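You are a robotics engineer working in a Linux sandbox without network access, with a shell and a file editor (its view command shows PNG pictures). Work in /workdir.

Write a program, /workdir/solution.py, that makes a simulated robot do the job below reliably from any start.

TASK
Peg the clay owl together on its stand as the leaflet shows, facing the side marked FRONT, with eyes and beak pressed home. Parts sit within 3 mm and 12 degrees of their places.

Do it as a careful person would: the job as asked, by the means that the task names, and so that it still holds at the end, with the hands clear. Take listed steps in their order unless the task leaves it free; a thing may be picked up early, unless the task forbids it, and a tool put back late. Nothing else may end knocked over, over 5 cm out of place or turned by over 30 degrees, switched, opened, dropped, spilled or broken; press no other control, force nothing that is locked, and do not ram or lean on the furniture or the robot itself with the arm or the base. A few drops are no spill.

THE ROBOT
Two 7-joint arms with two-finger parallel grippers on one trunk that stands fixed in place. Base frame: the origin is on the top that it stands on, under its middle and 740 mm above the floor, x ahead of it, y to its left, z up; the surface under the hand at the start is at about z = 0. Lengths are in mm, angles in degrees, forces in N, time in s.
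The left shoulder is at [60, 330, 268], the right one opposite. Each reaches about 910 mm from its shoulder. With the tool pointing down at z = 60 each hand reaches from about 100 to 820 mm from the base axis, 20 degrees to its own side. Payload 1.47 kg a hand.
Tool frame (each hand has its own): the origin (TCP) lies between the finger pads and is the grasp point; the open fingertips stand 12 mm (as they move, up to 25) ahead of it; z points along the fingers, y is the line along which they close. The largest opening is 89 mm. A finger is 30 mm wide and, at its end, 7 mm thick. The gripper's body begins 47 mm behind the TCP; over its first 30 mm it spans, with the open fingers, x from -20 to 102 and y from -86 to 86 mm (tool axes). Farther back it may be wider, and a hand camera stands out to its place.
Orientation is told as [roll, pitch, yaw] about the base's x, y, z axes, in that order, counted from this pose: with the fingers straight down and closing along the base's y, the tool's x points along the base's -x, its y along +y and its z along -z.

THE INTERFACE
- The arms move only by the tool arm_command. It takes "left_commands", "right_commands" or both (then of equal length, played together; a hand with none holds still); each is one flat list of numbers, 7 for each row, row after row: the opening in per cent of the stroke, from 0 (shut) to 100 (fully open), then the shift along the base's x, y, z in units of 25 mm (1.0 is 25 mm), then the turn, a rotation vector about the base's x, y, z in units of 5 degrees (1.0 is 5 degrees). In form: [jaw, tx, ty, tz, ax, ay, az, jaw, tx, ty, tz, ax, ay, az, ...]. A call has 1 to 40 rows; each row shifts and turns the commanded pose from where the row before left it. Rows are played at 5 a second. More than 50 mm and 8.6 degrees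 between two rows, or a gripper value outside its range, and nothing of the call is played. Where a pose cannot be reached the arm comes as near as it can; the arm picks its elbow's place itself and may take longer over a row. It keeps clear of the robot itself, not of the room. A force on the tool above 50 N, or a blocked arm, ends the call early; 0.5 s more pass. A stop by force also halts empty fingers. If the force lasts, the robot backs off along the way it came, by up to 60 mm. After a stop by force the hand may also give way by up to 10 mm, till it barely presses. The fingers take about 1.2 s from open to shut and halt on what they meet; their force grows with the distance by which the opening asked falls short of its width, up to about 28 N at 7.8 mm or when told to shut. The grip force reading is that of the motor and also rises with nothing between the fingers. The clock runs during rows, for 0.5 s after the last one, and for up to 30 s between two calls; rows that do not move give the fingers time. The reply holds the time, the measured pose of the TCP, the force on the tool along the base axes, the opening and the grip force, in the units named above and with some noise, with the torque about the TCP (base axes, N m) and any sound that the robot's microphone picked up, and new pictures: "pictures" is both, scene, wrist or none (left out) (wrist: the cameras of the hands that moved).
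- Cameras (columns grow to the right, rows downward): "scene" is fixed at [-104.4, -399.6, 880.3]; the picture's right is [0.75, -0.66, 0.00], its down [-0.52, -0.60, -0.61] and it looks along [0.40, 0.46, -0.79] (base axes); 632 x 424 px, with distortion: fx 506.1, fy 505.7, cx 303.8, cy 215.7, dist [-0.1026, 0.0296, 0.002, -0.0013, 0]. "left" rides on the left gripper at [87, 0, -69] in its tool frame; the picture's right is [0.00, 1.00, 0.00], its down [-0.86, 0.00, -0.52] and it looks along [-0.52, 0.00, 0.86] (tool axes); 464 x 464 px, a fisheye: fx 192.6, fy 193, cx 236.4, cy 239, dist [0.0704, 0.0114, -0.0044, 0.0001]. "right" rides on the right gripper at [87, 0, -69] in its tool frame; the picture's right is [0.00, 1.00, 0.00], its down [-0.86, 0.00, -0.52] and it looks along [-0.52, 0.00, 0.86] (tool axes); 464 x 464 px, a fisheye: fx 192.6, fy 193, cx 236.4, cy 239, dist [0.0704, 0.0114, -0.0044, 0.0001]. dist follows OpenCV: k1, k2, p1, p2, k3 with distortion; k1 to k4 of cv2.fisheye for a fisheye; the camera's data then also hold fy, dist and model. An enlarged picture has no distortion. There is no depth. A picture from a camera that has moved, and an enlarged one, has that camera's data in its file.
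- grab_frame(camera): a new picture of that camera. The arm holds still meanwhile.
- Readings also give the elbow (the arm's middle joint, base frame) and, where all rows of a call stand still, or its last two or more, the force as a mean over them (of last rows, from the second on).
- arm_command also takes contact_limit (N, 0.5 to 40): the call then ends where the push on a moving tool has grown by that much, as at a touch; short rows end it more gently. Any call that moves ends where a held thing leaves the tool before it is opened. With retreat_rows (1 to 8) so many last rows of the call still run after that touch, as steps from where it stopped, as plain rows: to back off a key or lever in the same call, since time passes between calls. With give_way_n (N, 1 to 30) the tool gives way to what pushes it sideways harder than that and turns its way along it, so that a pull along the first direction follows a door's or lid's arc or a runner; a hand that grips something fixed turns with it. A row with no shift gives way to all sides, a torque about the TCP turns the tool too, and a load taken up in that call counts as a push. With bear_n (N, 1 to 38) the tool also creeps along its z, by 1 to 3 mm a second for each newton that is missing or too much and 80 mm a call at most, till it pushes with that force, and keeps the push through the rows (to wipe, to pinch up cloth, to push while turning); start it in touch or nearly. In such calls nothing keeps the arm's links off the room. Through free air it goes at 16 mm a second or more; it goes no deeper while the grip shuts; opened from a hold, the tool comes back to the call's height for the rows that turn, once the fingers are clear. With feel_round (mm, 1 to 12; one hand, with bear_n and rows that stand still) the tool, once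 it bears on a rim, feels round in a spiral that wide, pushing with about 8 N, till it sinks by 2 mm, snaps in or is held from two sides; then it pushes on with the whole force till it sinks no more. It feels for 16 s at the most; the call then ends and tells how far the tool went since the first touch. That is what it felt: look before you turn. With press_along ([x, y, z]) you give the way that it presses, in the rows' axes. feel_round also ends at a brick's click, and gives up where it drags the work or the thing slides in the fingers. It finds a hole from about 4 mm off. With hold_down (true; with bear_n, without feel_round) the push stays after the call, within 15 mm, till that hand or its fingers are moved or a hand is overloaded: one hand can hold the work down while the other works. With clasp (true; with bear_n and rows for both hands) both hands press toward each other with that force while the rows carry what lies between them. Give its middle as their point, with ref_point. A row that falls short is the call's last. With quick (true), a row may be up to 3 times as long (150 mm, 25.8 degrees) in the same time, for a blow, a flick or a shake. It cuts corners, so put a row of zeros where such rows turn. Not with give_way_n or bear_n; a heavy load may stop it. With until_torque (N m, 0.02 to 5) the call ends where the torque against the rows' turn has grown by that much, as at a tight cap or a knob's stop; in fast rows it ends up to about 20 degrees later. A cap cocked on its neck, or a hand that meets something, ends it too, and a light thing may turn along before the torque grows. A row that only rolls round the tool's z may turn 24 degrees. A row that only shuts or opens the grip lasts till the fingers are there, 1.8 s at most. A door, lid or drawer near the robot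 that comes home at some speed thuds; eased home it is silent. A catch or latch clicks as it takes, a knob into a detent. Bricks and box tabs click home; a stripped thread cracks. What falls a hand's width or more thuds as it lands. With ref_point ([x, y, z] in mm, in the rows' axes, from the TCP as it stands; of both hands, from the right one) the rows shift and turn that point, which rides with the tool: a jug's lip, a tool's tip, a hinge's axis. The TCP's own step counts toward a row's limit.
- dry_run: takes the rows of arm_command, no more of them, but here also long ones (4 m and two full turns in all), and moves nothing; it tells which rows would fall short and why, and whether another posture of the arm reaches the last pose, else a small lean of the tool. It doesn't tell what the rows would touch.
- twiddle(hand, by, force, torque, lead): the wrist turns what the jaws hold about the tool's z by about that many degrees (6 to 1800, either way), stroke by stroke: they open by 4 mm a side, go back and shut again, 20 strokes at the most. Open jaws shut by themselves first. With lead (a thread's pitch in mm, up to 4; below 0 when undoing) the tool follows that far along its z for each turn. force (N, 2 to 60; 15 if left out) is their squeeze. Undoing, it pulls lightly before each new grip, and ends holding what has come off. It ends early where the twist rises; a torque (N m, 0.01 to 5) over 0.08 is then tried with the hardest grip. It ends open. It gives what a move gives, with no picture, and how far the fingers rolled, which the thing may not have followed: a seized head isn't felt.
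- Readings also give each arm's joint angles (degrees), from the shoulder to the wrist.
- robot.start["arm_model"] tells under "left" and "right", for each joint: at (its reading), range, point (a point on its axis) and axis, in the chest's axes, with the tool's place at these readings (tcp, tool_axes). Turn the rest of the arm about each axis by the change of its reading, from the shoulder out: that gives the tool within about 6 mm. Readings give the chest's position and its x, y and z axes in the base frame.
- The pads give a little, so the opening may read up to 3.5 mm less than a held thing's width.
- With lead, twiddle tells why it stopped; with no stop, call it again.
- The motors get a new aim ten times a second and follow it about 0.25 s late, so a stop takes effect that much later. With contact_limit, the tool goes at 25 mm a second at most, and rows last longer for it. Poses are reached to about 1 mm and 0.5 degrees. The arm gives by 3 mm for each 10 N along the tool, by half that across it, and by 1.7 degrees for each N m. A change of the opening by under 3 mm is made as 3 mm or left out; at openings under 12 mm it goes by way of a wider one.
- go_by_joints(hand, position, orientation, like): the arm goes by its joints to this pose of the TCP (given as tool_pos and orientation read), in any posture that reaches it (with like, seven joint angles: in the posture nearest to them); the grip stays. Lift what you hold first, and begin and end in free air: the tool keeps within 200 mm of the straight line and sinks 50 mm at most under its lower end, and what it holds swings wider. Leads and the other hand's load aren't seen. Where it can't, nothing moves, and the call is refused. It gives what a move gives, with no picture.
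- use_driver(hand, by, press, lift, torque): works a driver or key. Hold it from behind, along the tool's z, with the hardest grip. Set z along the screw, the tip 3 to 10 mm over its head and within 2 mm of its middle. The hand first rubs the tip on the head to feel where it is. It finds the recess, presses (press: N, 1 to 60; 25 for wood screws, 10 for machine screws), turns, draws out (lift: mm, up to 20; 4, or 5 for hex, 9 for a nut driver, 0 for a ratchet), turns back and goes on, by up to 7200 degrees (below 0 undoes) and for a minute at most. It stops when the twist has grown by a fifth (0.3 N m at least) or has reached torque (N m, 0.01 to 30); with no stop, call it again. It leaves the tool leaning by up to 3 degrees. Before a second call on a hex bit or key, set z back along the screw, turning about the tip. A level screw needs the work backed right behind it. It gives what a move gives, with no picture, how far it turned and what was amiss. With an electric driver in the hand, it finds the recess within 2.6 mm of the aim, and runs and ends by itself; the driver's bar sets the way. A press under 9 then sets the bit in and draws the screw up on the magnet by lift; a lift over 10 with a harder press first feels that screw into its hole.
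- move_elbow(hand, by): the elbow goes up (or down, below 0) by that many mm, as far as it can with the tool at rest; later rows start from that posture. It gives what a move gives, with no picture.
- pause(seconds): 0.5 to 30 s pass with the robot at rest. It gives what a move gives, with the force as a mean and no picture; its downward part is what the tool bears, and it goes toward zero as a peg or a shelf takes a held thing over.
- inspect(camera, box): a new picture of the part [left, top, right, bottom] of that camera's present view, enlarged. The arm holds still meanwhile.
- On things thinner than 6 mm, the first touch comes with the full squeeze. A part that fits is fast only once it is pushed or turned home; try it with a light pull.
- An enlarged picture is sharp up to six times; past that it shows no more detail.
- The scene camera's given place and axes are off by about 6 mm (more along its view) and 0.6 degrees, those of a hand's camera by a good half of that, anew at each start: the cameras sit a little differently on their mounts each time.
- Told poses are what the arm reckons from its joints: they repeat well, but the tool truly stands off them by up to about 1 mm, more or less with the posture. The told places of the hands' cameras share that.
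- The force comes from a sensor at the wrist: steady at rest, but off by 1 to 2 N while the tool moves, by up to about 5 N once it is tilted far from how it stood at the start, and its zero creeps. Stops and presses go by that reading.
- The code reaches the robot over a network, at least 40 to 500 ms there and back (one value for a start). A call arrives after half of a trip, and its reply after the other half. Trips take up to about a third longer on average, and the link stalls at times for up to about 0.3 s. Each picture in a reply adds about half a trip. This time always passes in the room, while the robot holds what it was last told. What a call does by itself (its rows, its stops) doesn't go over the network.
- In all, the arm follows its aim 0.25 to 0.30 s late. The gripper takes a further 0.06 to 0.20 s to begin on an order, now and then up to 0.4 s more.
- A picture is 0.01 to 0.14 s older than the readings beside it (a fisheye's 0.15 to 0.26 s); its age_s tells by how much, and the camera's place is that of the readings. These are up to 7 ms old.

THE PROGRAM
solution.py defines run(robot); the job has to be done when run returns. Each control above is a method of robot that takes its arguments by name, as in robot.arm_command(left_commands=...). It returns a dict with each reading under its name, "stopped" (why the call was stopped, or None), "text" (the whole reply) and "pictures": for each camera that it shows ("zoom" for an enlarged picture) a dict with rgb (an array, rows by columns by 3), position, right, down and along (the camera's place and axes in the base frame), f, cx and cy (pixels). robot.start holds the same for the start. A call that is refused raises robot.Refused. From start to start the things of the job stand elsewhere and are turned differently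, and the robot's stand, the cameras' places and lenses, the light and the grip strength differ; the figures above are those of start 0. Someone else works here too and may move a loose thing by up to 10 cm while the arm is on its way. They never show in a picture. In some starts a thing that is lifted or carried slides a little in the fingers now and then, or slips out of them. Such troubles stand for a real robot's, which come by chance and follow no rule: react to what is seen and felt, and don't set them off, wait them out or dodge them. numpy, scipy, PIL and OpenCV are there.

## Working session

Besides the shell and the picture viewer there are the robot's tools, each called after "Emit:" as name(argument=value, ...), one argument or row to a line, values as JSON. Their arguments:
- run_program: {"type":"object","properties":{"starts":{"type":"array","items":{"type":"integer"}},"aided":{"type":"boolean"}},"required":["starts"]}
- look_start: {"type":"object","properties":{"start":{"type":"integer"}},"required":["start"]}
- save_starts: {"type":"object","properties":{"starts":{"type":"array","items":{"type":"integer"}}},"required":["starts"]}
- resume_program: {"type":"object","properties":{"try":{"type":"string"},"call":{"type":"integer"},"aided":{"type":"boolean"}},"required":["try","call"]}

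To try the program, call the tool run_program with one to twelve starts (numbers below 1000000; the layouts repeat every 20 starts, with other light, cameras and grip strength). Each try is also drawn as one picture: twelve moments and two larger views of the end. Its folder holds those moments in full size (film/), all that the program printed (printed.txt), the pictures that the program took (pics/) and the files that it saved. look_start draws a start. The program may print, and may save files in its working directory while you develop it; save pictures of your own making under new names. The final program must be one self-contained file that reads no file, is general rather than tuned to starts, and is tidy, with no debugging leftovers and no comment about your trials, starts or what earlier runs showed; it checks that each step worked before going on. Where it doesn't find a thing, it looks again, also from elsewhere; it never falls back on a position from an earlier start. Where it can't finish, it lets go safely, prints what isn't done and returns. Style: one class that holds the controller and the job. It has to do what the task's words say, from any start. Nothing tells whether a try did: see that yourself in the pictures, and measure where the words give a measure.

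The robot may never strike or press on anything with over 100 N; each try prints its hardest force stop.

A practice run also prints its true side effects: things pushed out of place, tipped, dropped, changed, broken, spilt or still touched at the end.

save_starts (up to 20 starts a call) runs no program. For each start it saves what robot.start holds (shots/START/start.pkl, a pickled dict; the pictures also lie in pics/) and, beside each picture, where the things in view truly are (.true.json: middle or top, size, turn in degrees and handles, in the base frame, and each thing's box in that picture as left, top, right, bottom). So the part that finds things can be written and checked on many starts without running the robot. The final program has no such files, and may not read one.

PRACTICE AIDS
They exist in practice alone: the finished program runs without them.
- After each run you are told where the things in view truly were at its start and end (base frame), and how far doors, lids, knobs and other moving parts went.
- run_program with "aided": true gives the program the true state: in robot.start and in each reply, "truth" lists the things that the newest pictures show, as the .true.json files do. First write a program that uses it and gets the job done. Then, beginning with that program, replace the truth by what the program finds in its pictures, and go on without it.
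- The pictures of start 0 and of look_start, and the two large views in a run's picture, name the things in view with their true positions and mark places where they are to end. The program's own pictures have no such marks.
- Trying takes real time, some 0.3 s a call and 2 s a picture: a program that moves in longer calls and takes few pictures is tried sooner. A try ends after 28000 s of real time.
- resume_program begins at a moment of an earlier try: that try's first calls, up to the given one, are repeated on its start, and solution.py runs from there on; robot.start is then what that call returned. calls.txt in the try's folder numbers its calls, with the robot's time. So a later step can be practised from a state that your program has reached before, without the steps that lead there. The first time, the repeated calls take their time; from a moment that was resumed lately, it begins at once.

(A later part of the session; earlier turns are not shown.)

```bash
cd /workdir; python3 -c "
import pickle, json
d=pickle.load(open('shots/0/start.pkl','rb'))
for k,v in d.items():
    if k=='pictures':
        for c,p in v.items(): print(c,{a:(b.shape if hasattr(b,'shape') else b) for a,b in p.items()})
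    else: print(k,v)
for s in range(20):
    seen={}
    for c in ['scene','left','right']:
        for t in json.load(open(f'shots/{s}/pics/000_{c}.true.json'))['things']:
            seen[(t['name'],tuple(t.get('centre',t.get('top'))))]=t
    print('---',s)
    for k in sorted(seen):
        t=seen[k]; print('  ',{a:b for a,b in t.items() if a not in('box',)}.values())
" | sed 's/dict_values//'
```

```text
stopped None
text clock: 0.0
left_tool_pos: [351.4, 172.8, 326.1]
left_orientation: [0.0, 0.0, 0.0]
left_force: [0.0, 0.0, 0.0]
left_wrist_torque: [0.0, 0.0, 0.0]
left_width: 88.8
left_grasp_force: 0.1
left_joint angles: [62.1, -32.7, -25.2, 127.4, -13.4, 83.0, -137.8]
left_elbow: [24.0, 445.0, 539.9]
right_tool_pos: [368.3, -133.8, 378.7]
right_orientation: [0.0, 0.0, 0.0]
right_force: [0.0, 0.0, 0.0]
right_wrist_torque: [0.0, 0.0, 0.0]
right_width: 88.8
right_grasp_force: 0.1
right_joint angles: [58.2, -22.6, -19.8, 112.9, -7.5, 88.5, -140.0]
right_elbow: [40.2, -395.9, 558.0]
chest position: [0.1, -0.0, 268.1]
chest axes: [[1.0, -0.0002, 0.0], [0.0002, 1.0, 0.0], [0.0, 0.0, 1.0]]
clock 0.0
left_tool_pos [351.4, 172.8, 326.1]
left_orientation [0.0, 0.0, 0.0]
left_force [0.0, 0.0, 0.0]
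left_wrist_torque [0.0, 0.0, 0.0]
left_width 88.8
left_grasp_force 0.1
left_joint angles [62.1, -32.7, -25.2, 127.4, -13.4, 83.0, -137.8]
left_elbow [24.0, 445.0, 539.9]
right_tool_pos [368.3, -133.8, 378.7]
right_orientation [0.0, 0.0, 0.0]
right_force [0.0, 0.0, 0.0]
right_wrist_torque [0.0, 0.0, 0.0]
right_width 88.8
right_grasp_force 0.1
right_joint angles [58.2, -22.6, -19.8, 112.9, -7.5, 88.5, -140.0]
right_elbow [40.2, -395.9, 558.0]
chest position [0.1, -0.0, 268.1]
chest axes [[1.0, -0.0002, 0.0], [0.0002, 1.0, 0.0], [0.0, 0.0, 1.0]]
scene {'position': (3,), 'right': (3,), 'down': (3,), 'along': (3,), 'f': 506.1, 'cx': 303.8, 'cy': 215.7, 'fy': 505.7, 'dist': (5,), 'model': 'radial', 'age_s': 0.02, 'rgb': (424, 632, 3)}
right {'position': (3,), 'right': (3,), 'down': (3,), 'along': (3,), 'f': 192.6, 'cx': 236.4, 'cy': 239.0, 'fy': 193.0, 'dist': (4,), 'model': 'fisheye', 'age_s': 0.178, 'rgb': (464, 464, 3)}
left {'position': (3,), 'right': (3,), 'down': (3,), 'along': (3,), 'f': 192.6, 'cx': 236.4, 'cy': 239.0, 'fy': 193.0, 'dist': (4,), 'model': 'fisheye', 'age_s': 0.165, 'rgb': (464, 464, 3)}
arm_model {'left': {'at': [62.11, -32.73, -25.2, 127.43, -13.41, 82.96, -137.8], 'range': [[-175.0, 175.0], [-116.0, 118.0], [-175.0, 175.0], [-3.0, 181.0], [-175.0, 175.0], [-95.0, 178.0], [-175.0, 175.0]], 'point': [[60.0, 330.0, 0.0], [60.0, 330.0, 0.0], [-14.1, 470.0, 246.5], [24.3, 445.2, 272.2], [295.1, 224.0, 305.0], [295.1, 224.0, 305.0], [351.4, 173.0, 208.0]], 'axis': [[0.0, 0.0, -1.0], [0.8838, 0.4678, 0.0], [0.2529, -0.4779, -0.8412], [0.6321, 0.7399, -0.2302], [-0.7354, 0.6665, 0.1227], [0.6715, 0.741, -0.0001], [0.0002, 0.0, 1.0]], 'slides': [False, False, False, False, False, False, False], 'tcp': [351.4, 173.0, 58.2], 'tool_axes': [[-1.0, -0.0003, 0.0002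], [-0.0003, 1.0, 0.0], [-0.0002, 0.0, -1.0]]}, 'right': {'at': [58.16, -22.6, -19.75, 112.87, -7.46, 88.54, -139.98], 'range': [[-175.0, 175.0], [-116.0, 118.0], [-175.0, 175.0], [-3.0, 181.0], [-175.0, 175.0], [-95.0, 178.0], [-175.0, 175.0]], 'point': [[60.0, -330.0, 0.0], [60.0, -330.0, 0.0], [0.6, -425.7, 270.5], [39.7, -396.3, 289.5], [310.0, -182.6, 357.6], [310.0, -182.6, 357.6], [368.2, -133.7, 260.6]], 'axis': [[0.0, 0.0, 1.0], [-0.8495, 0.5275, 0.0], [-0.2028, -0.3265, 0.9232], [-0.6349, 0.7616, 0.1299], [0.7657, 0.6427, -0.0254], [-0.6429, 0.7659, 0.0001], [-0.0001, 0.0, -1.0]], 'slides': [False, False, False, False, False, False, False], 'tcp': [368.1, -133.7, 110.8], 'tool_axes': [[-1.0, 0.0002, 0.0001], [0.0002, 1.0, 0.0], [-0.0001, 0.0, -1.0]]}}
--- 0
   (['ear tuft', [180.0, -306.0, 6.0], [16.0, 12.0, 33.0], 5.0, 95, [-2.0, 14.0]])
   (['ear tuft', [467.0, -16.0, 6.0], [16.0, 12.0, 33.0], -44.0, 95, [-4.0, 16.0]])
   (['low peg block', [384.0, -206.0, 11.0], [200.0, 95.0, 22.0], -83.0, 0, [0.0, 22.0]])
   (['owl beak', [411.0, -228.0, 26.0], [14.0, 14.0, 31.0], -83.0, 0, [10.0, 41.0]])
   (['owl body', [307.0, 199.0, 33.0], [54.0, 50.0, 66.0], 78.0, 0, [0.0, 66.0]])
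   (['owl eye', [365.0, -234.0, 21.0], [21.0, 21.0, 22.0], -83.0, 0, [10.0, 33.0]])
   (['owl eye', [371.0, -283.0, 21.0], [21.0, 21.0, 22.0], -83.0, 0, [10.0, 33.0]])
   (['owl foot', [297.0, -208.0, 8.0], [20.0, 29.0, 25.0], 119.0, 39, [-10.0, 27.0]])
   (['owl foot', [471.0, 174.0, 8.0], [20.0, 29.0, 25.0], -81.0, 39, [-10.0, 27.0]])
   (['owl head', [203.0, 206.0, 20.0], [56.0, 40.0, 43.0], -68.0, 90, [0.0, 40.0]])
   (['owl leaflet', [625.0, 82.0, 133.0], [420.0, 193.0, 265.0], -90.0, 0, [0.0, 265.0]])
   (['owl tail', [249.0, -97.0, 6.0], [33.0, 12.0, 44.0], 86.0, 92, [-1.0, 13.0]])
   (['owl wing', [160.0, 75.0, 6.0], [28.0, 35.0, 56.0], 119.0, 65, [-18.0, 30.0]])
   (['owl wing', [513.0, 382.0, 6.0], [28.0, 35.0, 56.0], -160.0, 65, [-18.0, 30.0]])
   (['tall peg block', [423.0, 250.0, 27.0], [100.0, 75.0, 54.0], -90.0, 0, [0.0, 54.0]])
--- 1
   (['ear tuft', [150.0, 13.0, 6.0], [16.0, 12.0, 33.0], -8.0, 95, [-2.0, 14.0]])
   (['ear tuft', [437.0, 120.0, 6.0], [16.0, 12.0, 33.0], 174.0, 95, [-4.0, 16.0]])
   (['low peg block', [329.0, -220.0, 11.0], [200.0, 95.0, 22.0], -88.0, 0, [0.0, 22.0]])
   (['owl beak', [355.0, -244.0, 26.0], [14.0, 14.0, 31.0], -88.0, 0, [10.0, 41.0]])
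   (['owl body', [398.0, 326.0, 33.0], [54.0, 50.0, 66.0], -21.0, 0, [0.0, 66.0]])
   (['owl eye', [308.0, -246.0, 21.0], [21.0, 21.0, 22.0], -88.0, 0, [10.0, 33.0]])
   (['owl eye', [447.0, -431.0, 11.0], [21.0, 21.0, 22.0], -73.0, 0, [0.0, 23.0]])
   (['owl foot', [244.0, -2.0, 8.0], [20.0, 29.0, 25.0], 114.0, 39, [-10.0, 27.0]])
   (['owl foot', [470.0, 54.0, 8.0], [20.0, 29.0, 25.0], -116.0, 39, [-10.0, 27.0]])
   (['owl head', [288.0, 205.0, 20.0], [56.0, 40.0, 43.0], -102.0, 90, [0.0, 40.0]])
   (['owl leaflet', [629.0, 0.0, 133.0], [420.0, 193.0, 265.0], -90.0, 0, [0.0, 265.0]])
   (['owl tail', [215.0, -181.0, 6.0], [33.0, 12.0, 44.0], -37.0, 92, [-1.0, 13.0]])
   (['owl wing', [102.0, 33.0, 6.0], [28.0, 35.0, 56.0], -80.0, 65, [-18.0, 30.0]])
   (['owl wing', [498.0, 135.0, 6.0], [28.0, 35.0, 56.0], 109.0, 65, [-18.0, 30.0]])
   (['tall peg block', [423.0, 200.0, 27.0], [100.0, 75.0, 54.0], -90.0, 0, [0.0, 54.0]])
--- 2
   (['ear tuft', [320.0, 119.0, 6.0], [16.0, 12.0, 33.0], 128.0, 95, [-4.0, 16.0]])
   (['ear tuft', [434.0, -445.0, 6.0], [16.0, 12.0, 33.0], 93.0, 95, [-2.0, 14.0]])
   (['low peg block', [221.0, -306.0, 11.0], [200.0, 95.0, 22.0], -77.0, 0, [0.0, 22.0]])
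   (['owl beak', [251.0, -325.0, 26.0], [14.0, 14.0, 31.0], -77.0, 0, [10.0, 41.0]])
   (['owl body', [160.0, -42.0, 33.0], [54.0, 50.0, 66.0], 89.0, 0, [0.0, 66.0]])
   (['owl eye', [205.0, -335.0, 21.0], [21.0, 21.0, 22.0], -77.0, 0, [10.0, 33.0]])
   (['owl eye', [207.0, -458.0, 7.0], [21.0, 21.0, 22.0], -108.0, 53, [-11.0, 25.0]])
   (['owl foot', [210.0, -88.0, 8.0], [20.0, 29.0, 25.0], -125.0, 39, [-10.0, 27.0]])
   (['owl foot', [310.0, -163.0, 8.0], [20.0, 29.0, 25.0], 69.0, 39, [-10.0, 27.0]])
   (['owl head', [228.0, 141.0, 20.0], [56.0, 40.0, 43.0], -60.0, 90, [0.0, 40.0]])
   (['owl leaflet', [612.0, -83.0, 133.0], [420.0, 193.0, 265.0], -89.0, 0, [0.0, 265.0]])
   (['owl tail', [428.0, -255.0, 6.0], [33.0, 12.0, 44.0], -3.0, 92, [-1.0, 13.0]])
   (['owl wing', [324.0, 30.0, 20.0], [28.0, 35.0, 56.0], 66.0, 33, [-11.0, 50.0]])
   (['owl wing', [395.0, -275.0, 6.0], [28.0, 35.0, 56.0], 153.0, 65, [-18.0, 30.0]])
   (['tall peg block', [423.0, 150.0, 27.0], [100.0, 75.0, 54.0], -90.0, 0, [0.0, 54.0]])
--- 3
   (['ear tuft', [167.0, -116.0, 6.0], [16.0, 12.0, 33.0], 11.0, 95, [-4.0, 16.0]])
   (['ear tuft', [194.0, -60.0, 6.0], [16.0, 12.0, 33.0], -24.0, 95, [-2.0, 14.0]])
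   (['low peg block', [290.0, -250.0, 11.0], [200.0, 95.0, 22.0], -90.0, 0, [0.0, 22.0]])
   (['owl beak', [315.0, -275.0, 26.0], [14.0, 14.0, 31.0], -90.0, 0, [10.0, 41.0]])
   (['owl body', [463.0, 293.0, 33.0], [54.0, 50.0, 66.0], -52.0, 0, [0.0, 66.0]])
   (['owl eye', [143.0, -424.0, 11.0], [21.0, 21.0, 22.0], 48.0, 0, [0.0, 23.0]])
   (['owl eye', [268.0, -275.0, 21.0], [21.0, 21.0, 22.0], -90.0, 0, [10.0, 33.0]])
   (['owl foot', [367.0, -126.0, 8.0], [20.0, 29.0, 25.0], -113.0, 39, [-10.0, 27.0]])
   (['owl foot', [457.0, -309.0, 8.0], [20.0, 29.0, 25.0], 87.0, 39, [-10.0, 27.0]])
   (['owl head', [167.0, 144.0, 20.0], [56.0, 40.0, 43.0], -115.0, 90, [0.0, 40.0]])
   (['owl leaflet', [536.0, -35.0, 133.0], [420.0, 193.0, 265.0], -86.0, 0, [0.0, 265.0]])
   (['owl tail', [327.0, -409.0, 6.0], [33.0, 12.0, 44.0], -99.0, 92, [-1.0, 13.0]])
   (['owl wing', [220.0, 25.0, 7.0], [28.0, 35.0, 56.0], 119.0, 65, [-21.0, 35.0]])
   (['owl wing', [252.0, 235.0, 6.0], [28.0, 35.0, 56.0], 174.0, 65, [-18.0, 30.0]])
   (['tall peg block', [373.0, 200.0, 27.0], [100.0, 75.0, 54.0], -90.0, 0, [0.0, 54.0]])
--- 4
   (['ear tuft', [389.0, -216.0, 6.0], [16.0, 12.0, 33.0], -167.0, 95, [-4.0, 16.0]])
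   (['ear tuft', [411.0, -68.0, 6.0], [16.0, 12.0, 33.0], 163.0, 95, [-2.0, 14.0]])
   (['low peg block', [261.0, -180.0, 11.0], [200.0, 95.0, 22.0], -109.0, 0, [0.0, 22.0]])
   (['owl beak', [277.0, -212.0, 26.0], [14.0, 14.0, 31.0], -109.0, 0, [10.0, 41.0]])
   (['owl body', [144.0, 64.0, 33.0], [54.0, 50.0, 66.0], 68.0, 0, [0.0, 66.0]])
   (['owl eye', [233.0, -197.0, 21.0], [21.0, 21.0, 22.0], -109.0, 0, [10.0, 33.0]])
   (['owl eye', [376.0, -306.0, 11.0], [21.0, 21.0, 22.0], -102.0, 0, [0.0, 23.0]])
   (['owl foot', [252.0, -36.0, 8.0], [20.0, 29.0, 25.0], -67.0, 39, [-10.0, 27.0]])
   (['owl foot', [415.0, -268.0, 8.0], [20.0, 29.0, 25.0], 86.0, 39, [-10.0, 27.0]])
   (['owl head', [191.0, 328.0, 20.0], [56.0, 40.0, 43.0], -91.0, 90, [0.0, 40.0]])
   (['owl leaflet', [629.0, 50.0, 133.0], [420.0, 193.0, 265.0], -90.0, 0, [0.0, 265.0]])
   (['owl tail', [505.0, -369.0, 6.0], [33.0, 12.0, 44.0], -63.0, 92, [-1.0, 13.0]])
   (['owl wing', [247.0, 72.0, 6.0], [28.0, 35.0, 56.0], 38.0, 65, [-18.0, 30.0]])
   (['owl wing', [501.0, 123.0, 8.0], [28.0, 35.0, 56.0], -155.0, 74, [-20.0, 37.0]])
   (['tall peg block', [423.0, 250.0, 27.0], [100.0, 75.0, 54.0], -90.0, 0, [0.0, 54.0]])
--- 5
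   (['ear tuft', [299.0, -129.0, 6.0], [16.0, 12.0, 33.0], -115.0, 95, [-4.0, 16.0]])
   (['ear tuft', [377.0, -91.0, 6.0], [16.0, 12.0, 33.0], -50.0, 95, [-2.0, 14.0]])
   (['low peg block', [154.0, -154.0, 11.0], [200.0, 95.0, 22.0], -111.0, 0, [0.0, 22.0]])
   (['owl beak', [168.0, -186.0, 26.0], [14.0, 14.0, 31.0], -111.0, 0, [10.0, 41.0]])
   (['owl body', [115.0, 131.0, 33.0], [54.0, 50.0, 66.0], 47.0, 0, [0.0, 66.0]])
   (['owl eye', [125.0, -169.0, 21.0], [21.0, 21.0, 22.0], -111.0, 0, [10.0, 33.0]])
   (['owl eye', [215.0, -337.0, 11.0], [21.0, 21.0, 22.0], 97.0, 0, [0.0, 23.0]])
   (['owl foot', [175.0, 21.0, 8.0], [20.0, 29.0, 25.0], 124.0, 39, [-10.0, 27.0]])
   (['owl foot', [450.0, 134.0, 12.0], [20.0, 29.0, 25.0], -97.0, 155, [-6.0, 29.0]])
   (['owl head', [195.0, 288.0, 20.0], [56.0, 40.0, 43.0], -63.0, 90, [0.0, 40.0]])
   (['owl leaflet', [579.0, 90.0, 133.0], [420.0, 193.0, 265.0], -90.0, 0, [0.0, 265.0]])
   (['owl tail', [205.0, 188.0, 6.0], [33.0, 12.0, 44.0], -48.0, 92, [-1.0, 13.0]])
   (['owl wing', [173.0, 497.0, 6.0], [28.0, 35.0, 56.0], -116.0, 65, [-18.0, 30.0]])
   (['owl wing', [368.0, -13.0, 6.0], [28.0, 35.0, 56.0], -70.0, 65, [-18.0, 30.0]])
   (['tall peg block', [373.0, 300.0, 27.0], [100.0, 75.0, 54.0], -90.0, 0, [0.0, 54.0]])
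--- 6
   (['ear tuft', [479.0, 35.0, 6.0], [16.0, 12.0, 33.0], 59.0, 95, [-4.0, 16.0]])
   (['ear tuft', [509.0, -254.0, 6.0], [16.0, 12.0, 33.0], -50.0, 95, [-2.0, 14.0]])
   (['low peg block', [349.0, -205.0, 11.0], [200.0, 95.0, 22.0], -95.0, 0, [0.0, 22.0]])
   (['owl beak', [372.0, -232.0, 26.0], [14.0, 14.0, 31.0], -95.0, 0, [10.0, 41.0]])
   (['owl body', [229.0, 139.0, 33.0], [54.0, 50.0, 66.0], -178.0, 0, [0.0, 66.0]])
   (['owl eye', [325.0, -228.0, 21.0], [21.0, 21.0, 22.0], -95.0, 0, [10.0, 33.0]])
   (['owl eye', [428.0, -341.0, 11.0], [21.0, 21.0, 22.0], 148.0, 0, [0.0, 23.0]])
   (['owl foot', [203.0, -127.0, 8.0], [20.0, 29.0, 25.0], 124.0, 39, [-10.0, 27.0]])
   (['owl foot', [311.0, 174.0, 8.0], [20.0, 29.0, 25.0], 110.0, 39, [-10.0, 27.0]])
   (['owl head', [264.0, 231.0, 20.0], [56.0, 40.0, 43.0], -81.0, 90, [0.0, 40.0]])
   (['owl leaflet', [615.0, -1.0, 133.0], [420.0, 193.0, 265.0], -89.0, 0, [0.0, 265.0]])
   (['owl tail', [200.0, -27.0, 6.0], [33.0, 12.0, 44.0], 125.0, 92, [-1.0, 13.0]])
   (['owl wing', [284.0, 374.0, 6.0], [28.0, 35.0, 56.0], -139.0, 65, [-18.0, 30.0]])
   (['owl wing', [418.0, 416.0, 6.0], [28.0, 35.0, 56.0], -114.0, 65, [-18.0, 30.0]])
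   (['tall peg block', [423.0, 250.0, 27.0], [100.0, 75.0, 54.0], -90.0, 0, [0.0, 54.0]])
--- 7
   (['ear tuft', [282.0, -43.0, 6.0], [16.0, 12.0, 33.0], -123.0, 95, [-4.0, 16.0]])
   (['ear tuft', [473.0, 42.0, 6.0], [16.0, 12.0, 33.0], 131.0, 95, [-2.0, 14.0]])
   (['low peg block', [341.0, -194.0, 11.0], [200.0, 95.0, 22.0], -76.0, 0, [0.0, 22.0]])
   (['owl beak', [371.0, -212.0, 26.0], [14.0, 14.0, 31.0], -76.0, 0, [10.0, 41.0]])
   (['owl body', [212.0, 156.0, 33.0], [54.0, 50.0, 66.0], -12.0, 0, [0.0, 66.0]])
   (['owl eye', [319.0, -371.0, 11.0], [21.0, 21.0, 22.0], -125.0, 0, [0.0, 23.0]])
   (['owl eye', [325.0, -224.0, 21.0], [21.0, 21.0, 22.0], -76.0, 0, [10.0, 33.0]])
   (['owl foot', [409.0, 169.0, 12.0], [20.0, 29.0, 25.0], 76.0, 155, [-6.0, 29.0]])
   (['owl foot', [492.0, -137.0, 8.0], [20.0, 29.0, 25.0], 31.0, 39, [-10.0, 27.0]])
   (['owl head', [189.0, 326.0, 20.0], [56.0, 40.0, 43.0], -83.0, 90, [0.0, 40.0]])
   (['owl leaflet', [625.0, 35.0, 133.0], [420.0, 193.0, 265.0], -92.0, 0, [0.0, 265.0]])
   (['owl tail', [216.0, 75.0, 6.0], [33.0, 12.0, 44.0], 10.0, 92, [-1.0, 13.0]])
   (['owl wing', [425.0, 362.0, 6.0], [28.0, 35.0, 56.0], -51.0, 65, [-18.0, 30.0]])
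   (['owl wing', [439.0, 143.0, 6.0], [28.0, 35.0, 56.0], 16.0, 65, [-18.0, 30.0]])
   (['tall peg block', [423.0, 250.0, 27.0], [100.0, 75.0, 54.0], -90.0, 0, [0.0, 54.0]])
--- 8
   (['ear tuft', [343.0, -102.0, 6.0], [16.0, 12.0, 33.0], -107.0, 95, [-2.0, 14.0]])
   (['ear tuft', [464.0, -59.0, 6.0], [16.0, 12.0, 33.0], 92.0, 95, [-4.0, 16.0]])
   (['low peg block', [236.0, -170.0, 11.0], [200.0, 95.0, 22.0], -83.0, 0, [0.0, 22.0]])
   (['owl beak', [264.0, -192.0, 26.0], [14.0, 14.0, 31.0], -83.0, 0, [10.0, 41.0]])
   (['owl body', [245.0, 190.0, 33.0], [54.0, 50.0, 66.0], 179.0, 0, [0.0, 66.0]])
   (['owl eye', [173.0, -366.0, 11.0], [21.0, 21.0, 22.0], 17.0, 0, [0.0, 23.0]])
   (['owl eye', [217.0, -198.0, 21.0], [21.0, 21.0, 22.0], -83.0, 0, [10.0, 33.0]])
   (['owl foot', [162.0, 64.0, 8.0], [20.0, 29.0, 25.0], -177.0, 39, [-10.0, 27.0]])
   (['owl foot', [230.0, -12.0, 8.0], [20.0, 29.0, 25.0], -159.0, 39, [-10.0, 27.0]])
   (['owl head', [231.0, 319.0, 20.0], [56.0, 40.0, 43.0], -100.0, 90, [0.0, 40.0]])
   (['owl leaflet', [623.0, 76.0, 133.0], [420.0, 193.0, 265.0], -92.0, 0, [0.0, 265.0]])
   (['owl tail', [444.0, -121.0, 6.0], [33.0, 12.0, 44.0], 26.0, 92, [-1.0, 13.0]])
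   (['owl wing', [207.0, 84.0, 6.0], [28.0, 35.0, 56.0], 101.0, 65, [-18.0, 30.0]])
   (['owl wing', [442.0, 11.0, 20.0], [28.0, 35.0, 56.0], 38.0, 33, [-11.0, 51.0]])
   (['tall peg block', [423.0, 250.0, 27.0], [100.0, 75.0, 54.0], -90.0, 0, [0.0, 54.0]])
--- 9
   (['ear tuft', [134.0, 14.0, 6.0], [16.0, 12.0, 33.0], 170.0, 95, [-2.0, 14.0]])
   (['ear tuft', [482.0, 127.0, 6.0], [16.0, 12.0, 33.0], 62.0, 95, [-4.0, 16.0]])
   (['low peg block', [340.0, -200.0, 11.0], [200.0, 95.0, 22.0], -90.0, 0, [0.0, 22.0]])
   (['owl beak', [365.0, -225.0, 26.0], [14.0, 14.0, 31.0], -90.0, 0, [10.0, 41.0]])
   (['owl body', [223.0, 57.0, 33.0], [54.0, 50.0, 66.0], -96.0, 0, [0.0, 66.0]])
   (['owl eye', [318.0, -275.0, 21.0], [21.0, 21.0, 22.0], -90.0, 0, [10.0, 33.0]])
   (['owl eye', [318.0, -225.0, 21.0], [21.0, 21.0, 22.0], -90.0, 0, [10.0, 33.0]])
   (['owl foot', [238.0, -347.0, 8.0], [20.0, 29.0, 25.0], -177.0, 39, [-10.0, 27.0]])
   (['owl foot', [447.0, -123.0, 8.0], [20.0, 29.0, 25.0], -13.0, 39, [-10.0, 27.0]])
   (['owl head', [268.0, 372.0, 20.0], [56.0, 40.0, 43.0], -69.0, 90, [0.0, 40.0]])
   (['owl leaflet', [625.0, 60.0, 133.0], [420.0, 193.0, 265.0], -90.0, 0, [0.0, 265.0]])
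   (['owl tail', [177.0, -103.0, 6.0], [33.0, 12.0, 44.0], 94.0, 92, [-1.0, 13.0]])
   (['owl wing', [211.0, 172.0, 6.0], [28.0, 35.0, 56.0], -58.0, 65, [-18.0, 30.0]])
   (['owl wing', [248.0, -42.0, 6.0], [28.0, 35.0, 56.0], 145.0, 65, [-18.0, 30.0]])
   (['tall peg block', [423.0, 250.0, 27.0], [100.0, 75.0, 54.0], -90.0, 0, [0.0, 54.0]])
--- 10
   (['ear tuft', [63.0, -148.0, 6.0], [16.0, 12.0, 33.0], 175.0, 95, [-2.0, 14.0]])
   (['ear tuft', [293.0, 88.0, 8.0], [16.0, 12.0, 33.0], -88.0, 115, [-4.0, 21.0]])
   (['low peg block', [323.0, -216.0, 11.0], [200.0, 95.0, 22.0], -78.0, 0, [0.0, 22.0]])
   (['owl beak', [352.0, -236.0, 26.0], [14.0, 14.0, 31.0], -78.0, 0, [10.0, 41.0]])
   (['owl body', [106.0, -15.0, 33.0], [54.0, 50.0, 66.0], 35.0, 0, [0.0, 66.0]])
   (['owl eye', [241.0, -403.0, 11.0], [21.0, 21.0, 22.0], 177.0, 0, [0.0, 23.0]])
   (['owl eye', [306.0, -245.0, 21.0], [21.0, 21.0, 22.0], -78.0, 0, [10.0, 33.0]])
   (['owl foot', [408.0, -68.0, 12.0], [20.0, 29.0, 25.0], 104.0, 168, [-3.0, 28.0]])
   (['owl foot', [428.0, 0.0, 8.0], [20.0, 29.0, 25.0], 152.0, 39, [-10.0, 27.0]])
   (['owl head', [269.0, 302.0, 20.0], [56.0, 40.0, 43.0], -103.0, 90, [0.0, 40.0]])
   (['owl leaflet', [569.0, -34.0, 133.0], [420.0, 193.0, 265.0], -94.0, 0, [0.0, 265.0]])
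   (['owl tail', [190.0, -130.0, 6.0], [33.0, 12.0, 44.0], 46.0, 92, [-1.0, 13.0]])
   (['owl wing', [181.0, 216.0, 6.0], [28.0, 35.0, 56.0], 155.0, 65, [-18.0, 30.0]])
   (['owl wing', [399.0, 91.0, 8.0], [28.0, 35.0, 56.0], 71.0, 74, [-20.0, 37.0]])
   (['tall peg block', [373.0, 200.0, 27.0], [100.0, 75.0, 54.0], -90.0, 0, [0.0, 54.0]])
--- 11
   (['ear tuft', [139.0, -36.0, 6.0], [16.0, 12.0, 33.0], 33.0, 95, [-2.0, 14.0]])
   (['ear tuft', [279.0, -381.0, 6.0], [16.0, 12.0, 33.0], -71.0, 95, [-4.0, 16.0]])
   (['low peg block', [238.0, -209.0, 11.0], [200.0, 95.0, 22.0], -97.0, 0, [0.0, 22.0]])
   (['owl beak', [260.0, -236.0, 26.0], [14.0, 14.0, 31.0], -97.0, 0, [10.0, 41.0]])
   (['owl body', [322.0, 345.0, 33.0], [54.0, 50.0, 66.0], -175.0, 0, [0.0, 66.0]])
   (['owl eye', [207.0, -280.0, 21.0], [21.0, 21.0, 22.0], -97.0, 0, [10.0, 33.0]])
   (['owl eye', [213.0, -231.0, 21.0], [21.0, 21.0, 22.0], -97.0, 0, [10.0, 33.0]])
   (['owl foot', [382.0, -260.0, 8.0], [20.0, 29.0, 25.0], 56.0, 39, [-10.0, 27.0]])
   (['owl foot', [495.0, -300.0, 8.0], [20.0, 29.0, 25.0], 67.0, 39, [-10.0, 27.0]])
   (['owl head', [197.0, 283.0, 20.0], [56.0, 40.0, 43.0], -91.0, 90, [0.0, 40.0]])
   (['owl leaflet', [574.0, 74.0, 133.0], [420.0, 193.0, 265.0], -93.0, 0, [0.0, 265.0]])
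   (['owl tail', [156.0, 53.0, 6.0], [33.0, 12.0, 44.0], -30.0, 92, [-1.0, 13.0]])
   (['owl wing', [92.0, 214.0, 6.0], [28.0, 35.0, 56.0], 11.0, 65, [-18.0, 30.0]])
   (['owl wing', [419.0, 46.0, 14.0], [28.0, 35.0, 56.0], 120.0, 92, [-1.0, 29.0]])
   (['tall peg block', [373.0, 200.0, 27.0], [100.0, 75.0, 54.0], -90.0, 0, [0.0, 54.0]])
--- 12
   (['ear tuft', [216.0, -157.0, 6.0], [16.0, 12.0, 33.0], -137.0, 95, [-4.0, 16.0]])
   (['ear tuft', [333.0, -10.0, 6.0], [16.0, 12.0, 33.0], 175.0, 95, [-2.0, 14.0]])
   (['low peg block', [335.0, -153.0, 11.0], [200.0, 95.0, 22.0], -91.0, 0, [0.0, 22.0]])
   (['owl beak', [359.0, -179.0, 26.0], [14.0, 14.0, 31.0], -91.0, 0, [10.0, 41.0]])
   (['owl body', [233.0, 240.0, 33.0], [54.0, 50.0, 66.0], -155.0, 0, [0.0, 66.0]])
   (['owl eye', [311.0, -228.0, 21.0], [21.0, 21.0, 22.0], -91.0, 0, [10.0, 33.0]])
   (['owl eye', [312.0, -178.0, 21.0], [21.0, 21.0, 22.0], -91.0, 0, [10.0, 33.0]])
   (['owl foot', [230.0, 126.0, 8.0], [20.0, 29.0, 25.0], -126.0, 39, [-10.0, 27.0]])
   (['owl foot', [426.0, -17.0, 8.0], [20.0, 29.0, 25.0], -179.0, 39, [-10.0, 27.0]])
   (['owl head', [339.0, 280.0, 20.0], [56.0, 40.0, 43.0], -90.0, 90, [0.0, 40.0]])
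   (['owl leaflet', [605.0, 177.0, 133.0], [420.0, 193.0, 265.0], -94.0, 0, [0.0, 265.0]])
   (['owl tail', [442.0, -102.0, 6.0], [33.0, 12.0, 44.0], 167.0, 92, [-1.0, 13.0]])
   (['owl wing', [399.0, 420.0, 6.0], [28.0, 35.0, 56.0], 10.0, 65, [-18.0, 30.0]])
   (['owl wing', [469.0, 104.0, 8.0], [28.0, 35.0, 56.0], 108.0, 74, [-20.0, 37.0]])
   (['tall peg block', [423.0, 300.0, 27.0], [100.0, 75.0, 54.0], -90.0, 0, [0.0, 54.0]])
--- 13
   (['ear tuft', [252.0, 49.0, 6.0], [16.0, 12.0, 33.0], 158.0, 95, [-2.0, 14.0]])
   (['ear tuft', [366.0, -97.0, 6.0], [16.0, 12.0, 33.0], 13.0, 95, [-4.0, 16.0]])
   (['low peg block', [284.0, -161.0, 11.0], [200.0, 95.0, 22.0], -92.0, 0, [0.0, 22.0]])
   (['owl beak', [308.0, -187.0, 26.0], [14.0, 14.0, 31.0], -92.0, 0, [10.0, 41.0]])
   (['owl body', [192.0, 62.0, 33.0], [54.0, 50.0, 66.0], -82.0, 0, [0.0, 66.0]])
   (['owl eye', [261.0, -185.0, 21.0], [21.0, 21.0, 22.0], -92.0, 0, [10.0, 33.0]])
   (['owl eye', [377.0, -343.0, 11.0], [21.0, 21.0, 22.0], 133.0, 0, [0.0, 23.0]])
   (['owl foot', [270.0, -333.0, 8.0], [20.0, 29.0, 25.0], 107.0, 39, [-10.0, 27.0]])
   (['owl foot', [460.0, 156.0, 8.0], [20.0, 29.0, 25.0], -122.0, 39, [-10.0, 27.0]])
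   (['owl head', [291.0, 246.0, 20.0], [56.0, 40.0, 43.0], -68.0, 90, [0.0, 40.0]])
   (['owl leaflet', [608.0, 40.0, 133.0], [420.0, 193.0, 265.0], -88.0, 0, [0.0, 265.0]])
   (['owl tail', [498.0, -234.0, 6.0], [33.0, 12.0, 44.0], 117.0, 92, [-1.0, 13.0]])
   (['owl wing', [221.0, 220.0, 6.0], [28.0, 35.0, 56.0], -172.0, 65, [-18.0, 30.0]])
   (['owl wing', [584.0, 305.0, 6.0], [28.0, 35.0, 56.0], -123.0, 65, [-18.0, 30.0]])
   (['tall peg block', [423.0, 250.0, 27.0], [100.0, 75.0, 54.0], -90.0, 0, [0.0, 54.0]])
--- 14
   (['ear tuft', [216.0, 57.0, 6.0], [16.0, 12.0, 33.0], 57.0, 95, [-4.0, 16.0]])
   (['ear tuft', [424.0, 6.0, 6.0], [16.0, 12.0, 33.0], -28.0, 95, [-2.0, 14.0]])
   (['low peg block', [189.0, -87.0, 11.0], [200.0, 95.0, 22.0], -58.0, 0, [0.0, 22.0]])
   (['owl beak', [223.0, -94.0, 26.0], [14.0, 14.0, 31.0], -58.0, 0, [10.0, 41.0]])
   (['owl body', [163.0, 187.0, 33.0], [54.0, 50.0, 66.0], 109.0, 0, [0.0, 66.0]])
   (['owl eye', [184.0, -120.0, 21.0], [21.0, 21.0, 22.0], -58.0, 0, [10.0, 33.0]])
   (['owl eye', [224.0, -283.0, 11.0], [21.0, 21.0, 22.0], -79.0, 0, [0.0, 23.0]])
   (['owl foot', [125.0, 35.0, 12.0], [20.0, 29.0, 25.0], -57.0, 168, [-3.0, 28.0]])
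   (['owl foot', [381.0, -141.0, 8.0], [20.0, 29.0, 25.0], -66.0, 39, [-10.0, 27.0]])
   (['owl head', [282.0, 424.0, 20.0], [56.0, 40.0, 43.0], -117.0, 90, [0.0, 40.0]])
   (['owl leaflet', [578.0, 114.0, 133.0], [420.0, 193.0, 265.0], -89.0, 0, [0.0, 265.0]])
   (['owl tail', [334.0, -347.0, 6.0], [33.0, 12.0, 44.0], 70.0, 92, [-1.0, 13.0]])
   (['owl wing', [367.0, 422.0, 6.0], [28.0, 35.0, 56.0], -118.0, 65, [-18.0, 30.0]])
   (['owl wing', [373.0, 19.0, 20.0], [28.0, 35.0, 56.0], -120.0, 33, [-11.0, 50.0]])
   (['tall peg block', [373.0, 300.0, 27.0], [100.0, 75.0, 54.0], -90.0, 0, [0.0, 54.0]])
--- 15
   (['ear tuft', [443.0, 166.0, 6.0], [16.0, 12.0, 33.0], -112.0, 95, [-4.0, 16.0]])
   (['ear tuft', [472.0, -147.0, 6.0], [16.0, 12.0, 33.0], -31.0, 95, [-2.0, 14.0]])
   (['low peg block', [346.0, -219.0, 11.0], [200.0, 95.0, 22.0], -91.0, 0, [0.0, 22.0]])
   (['owl beak', [371.0, -245.0, 26.0], [14.0, 14.0, 31.0], -91.0, 0, [10.0, 41.0]])
   (['owl body', [215.0, 118.0, 33.0], [54.0, 50.0, 66.0], -31.0, 0, [0.0, 66.0]])
   (['owl eye', [323.0, -294.0, 21.0], [21.0, 21.0, 22.0], -91.0, 0, [10.0, 33.0]])
   (['owl eye', [324.0, -244.0, 21.0], [21.0, 21.0, 22.0], -91.0, 0, [10.0, 33.0]])
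   (['owl foot', [154.0, -49.0, 8.0], [20.0, 29.0, 25.0], 46.0, 39, [-10.0, 27.0]])
   (['owl foot', [417.0, -79.0, 8.0], [20.0, 29.0, 25.0], 127.0, 39, [-10.0, 27.0]])
   (['owl head', [220.0, 224.0, 20.0], [56.0, 40.0, 43.0], -86.0, 90, [0.0, 40.0]])
   (['owl leaflet', [626.0, 105.0, 133.0], [420.0, 193.0, 265.0], -93.0, 0, [0.0, 265.0]])
   (['owl tail', [181.0, -189.0, 6.0], [33.0, 12.0, 44.0], 59.0, 92, [-1.0, 13.0]])
   (['owl wing', [229.0, 24.0, 6.0], [28.0, 35.0, 56.0], -102.0, 65, [-18.0, 30.0]])
   (['owl wing', [469.0, 47.0, 14.0], [28.0, 35.0, 56.0], -145.0, 92, [-1.0, 29.0]])
   (['tall peg block', [423.0, 250.0, 27.0], [100.0, 75.0, 54.0], -90.0, 0, [0.0, 54.0]])
--- 16
   (['ear tuft', [175.0, -85.0, 6.0], [16.0, 12.0, 33.0], 70.0, 95, [-2.0, 14.0]])
   (['ear tuft', [502.0, -327.0, 6.0], [16.0, 12.0, 33.0], 137.0, 95, [-4.0, 16.0]])
   (['low peg block', [402.0, -299.0, 11.0], [200.0, 95.0, 22.0], -63.0, 0, [0.0, 22.0]])
   (['owl beak', [435.0, -310.0, 26.0], [14.0, 14.0, 31.0], -63.0, 0, [10.0, 41.0]])
   (['owl body', [173.0, 83.0, 33.0], [54.0, 50.0, 66.0], -6.0, 0, [0.0, 66.0]])
   (['owl eye', [394.0, -332.0, 21.0], [21.0, 21.0, 22.0], -63.0, 0, [10.0, 33.0]])
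   (['owl eye', [439.0, -441.0, 11.0], [21.0, 21.0, 22.0], 94.0, 180, [0.0, 23.0]])
   (['owl foot', [439.0, -365.0, 24.0], [20.0, 29.0, 25.0], 27.0, 0, [11.0, 36.0]])
   (['owl foot', [495.0, -63.0, 8.0], [20.0, 29.0, 25.0], 66.0, 39, [-10.0, 27.0]])
   (['owl head', [259.0, 184.0, 20.0], [56.0, 40.0, 43.0], -96.0, 90, [0.0, 40.0]])
   (['owl leaflet', [627.0, -119.0, 133.0], [420.0, 193.0, 265.0], -90.0, 0, [0.0, 265.0]])
   (['owl tail', [124.0, -201.0, 6.0], [33.0, 12.0, 44.0], -44.0, 92, [-1.0, 13.0]])
   (['owl wing', [178.0, -36.0, 6.0], [28.0, 35.0, 56.0], 44.0, 65, [-18.0, 30.0]])
   (['owl wing', [327.0, 270.0, 6.0], [28.0, 35.0, 56.0], 157.0, 65, [-18.0, 30.0]])
   (['tall peg block', [423.0, 150.0, 27.0], [100.0, 75.0, 54.0], -90.0, 0, [0.0, 54.0]])
--- 17
   (['ear tuft', [109.0, -175.0, 6.0], [16.0, 12.0, 33.0], 71.0, 95, [-2.0, 14.0]])
   (['ear tuft', [156.0, 134.0, 6.0], [16.0, 12.0, 33.0], 59.0, 95, [-4.0, 16.0]])
   (['low peg block', [220.0, -182.0, 11.0], [200.0, 95.0, 22.0], -85.0, 0, [0.0, 22.0]])
   (['owl beak', [247.0, -205.0, 26.0], [14.0, 14.0, 31.0], -85.0, 0, [10.0, 41.0]])
   (['owl body', [190.0, 217.0, 33.0], [54.0, 50.0, 66.0], 18.0, 0, [0.0, 66.0]])
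   (['owl eye', [200.0, -209.0, 21.0], [21.0, 21.0, 22.0], -85.0, 0, [10.0, 33.0]])
   (['owl eye', [205.0, -259.0, 21.0], [21.0, 21.0, 22.0], -85.0, 0, [10.0, 33.0]])
   (['owl foot', [316.0, -106.0, 12.0], [20.0, 29.0, 25.0], -138.0, 168, [-3.0, 28.0]])
   (['owl foot', [383.0, -138.0, 8.0], [20.0, 29.0, 25.0], -86.0, 39, [-10.0, 27.0]])
   (['owl head', [231.0, 341.0, 20.0], [56.0, 40.0, 43.0], -95.0, 90, [0.0, 40.0]])
   (['owl leaflet', [483.0, 133.0, 133.0], [420.0, 193.0, 265.0], -91.0, 0, [0.0, 265.0]])
   (['owl tail', [305.0, -205.0, 6.0], [33.0, 12.0, 44.0], -125.0, 92, [-1.0, 13.0]])
   (['owl wing', [74.0, 127.0, 6.0], [28.0, 35.0, 56.0], -44.0, 65, [-18.0, 30.0]])
   (['owl wing', [102.0, 189.0, 6.0], [28.0, 35.0, 56.0], -177.0, 65, [-18.0, 30.0]])
   (['tall peg block', [323.0, 250.0, 27.0], [100.0, 75.0, 54.0], -90.0, 0, [0.0, 54.0]])
--- 18
   (['ear tuft', [228.0, -309.0, 6.0], [16.0, 12.0, 33.0], 109.0, 95, [-2.0, 14.0]])
   (['ear tuft', [252.0, 41.0, 6.0], [16.0, 12.0, 33.0], -158.0, 95, [-4.0, 16.0]])
   (['low peg block', [293.0, -167.0, 11.0], [200.0, 95.0, 22.0], -58.0, 0, [0.0, 22.0]])
   (['owl beak', [327.0, -175.0, 26.0], [14.0, 14.0, 31.0], -58.0, 0, [10.0, 41.0]])
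   (['owl body', [80.0, 96.0, 33.0], [54.0, 50.0, 66.0], 83.0, 0, [0.0, 66.0]])
   (['owl eye', [287.0, -200.0, 21.0], [21.0, 21.0, 22.0], -58.0, 0, [10.0, 33.0]])
   (['owl eye', [314.0, -242.0, 21.0], [21.0, 21.0, 22.0], -58.0, 0, [10.0, 33.0]])
   (['owl foot', [241.0, -387.0, 8.0], [20.0, 29.0, 25.0], -47.0, 39, [-10.0, 27.0]])
   (['owl foot', [498.0, 82.0, 8.0], [20.0, 29.0, 25.0], 43.0, 39, [-10.0, 27.0]])
   (['owl head', [252.0, 245.0, 20.0], [56.0, 40.0, 43.0], -96.0, 90, [0.0, 40.0]])
   (['owl leaflet', [629.0, 50.0, 133.0], [420.0, 193.0, 265.0], -90.0, 0, [0.0, 265.0]])
   (['owl tail', [414.0, -314.0, 6.0], [33.0, 12.0, 44.0], 147.0, 92, [-1.0, 13.0]])
   (['owl wing', [236.0, 93.0, 6.0], [28.0, 35.0, 56.0], 176.0, 65, [-18.0, 30.0]])
   (['owl wing', [317.0, 220.0, 6.0], [28.0, 35.0, 56.0], 31.0, 65, [-18.0, 30.0]])
   (['tall peg block', [423.0, 250.0, 27.0], [100.0, 75.0, 54.0], -90.0, 0, [0.0, 54.0]])
--- 19
   (['ear tuft', [319.0, -438.0, 6.0], [16.0, 12.0, 33.0], -10.0, 95, [-2.0, 14.0]])
   (['ear tuft', [427.0, -255.0, 6.0], [16.0, 12.0, 33.0], -146.0, 95, [-4.0, 16.0]])
   (['low peg block', [249.0, -262.0, 11.0], [200.0, 95.0, 22.0], -93.0, 0, [0.0, 22.0]])
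   (['owl beak', [273.0, -289.0, 26.0], [14.0, 14.0, 31.0], -93.0, 0, [10.0, 41.0]])
   (['owl body', [157.0, -47.0, 33.0], [54.0, 50.0, 66.0], 72.0, 0, [0.0, 66.0]])
   (['owl eye', [226.0, -286.0, 21.0], [21.0, 21.0, 22.0], -93.0, 0, [10.0, 33.0]])
   (['owl eye', [227.0, -449.0, 11.0], [21.0, 21.0, 22.0], 87.0, 0, [0.0, 23.0]])
   (['owl foot', [54.0, -201.0, 8.0], [20.0, 29.0, 25.0], 92.0, 39, [-10.0, 27.0]])
   (['owl foot', [362.0, -176.0, 8.0], [20.0, 29.0, 25.0], 37.0, 39, [-10.0, 27.0]])
   (['owl head', [168.0, 120.0, 20.0], [56.0, 40.0, 43.0], -109.0, 90, [0.0, 40.0]])
   (['owl leaflet', [550.0, 4.0, 133.0], [420.0, 193.0, 265.0], -87.0, 0, [0.0, 265.0]])
   (['owl tail', [62.0, -102.0, 6.0], [33.0, 12.0, 44.0], -139.0, 92, [-1.0, 13.0]])
   (['owl wing', [124.0, 55.0, 6.0], [28.0, 35.0, 56.0], -41.0, 65, [-18.0, 30.0]])
   (['owl wing', [223.0, 76.0, 6.0], [28.0, 35.0, 56.0], -24.0, 65, [-18.0, 30.0]])
   (['tall peg block', [373.0, 150.0, 27.0], [100.0, 75.0, 54.0], -90.0, 0, [0.0, 54.0]])
```

```bash
cd /workdir; mkdir -p v; python3 -c "
from PIL import Image
for k in range(2):
    W=Image.new('RGB',(632*3,424*4))
    for i in range(10):
        W.paste(Image.open(f'shots/{k*10+i}/pics/000_scene.png'),((i%3)*632,(i//3)*424))
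    W.save(f'v/scenes{k}.png')
"
```

```text
(no output)
```

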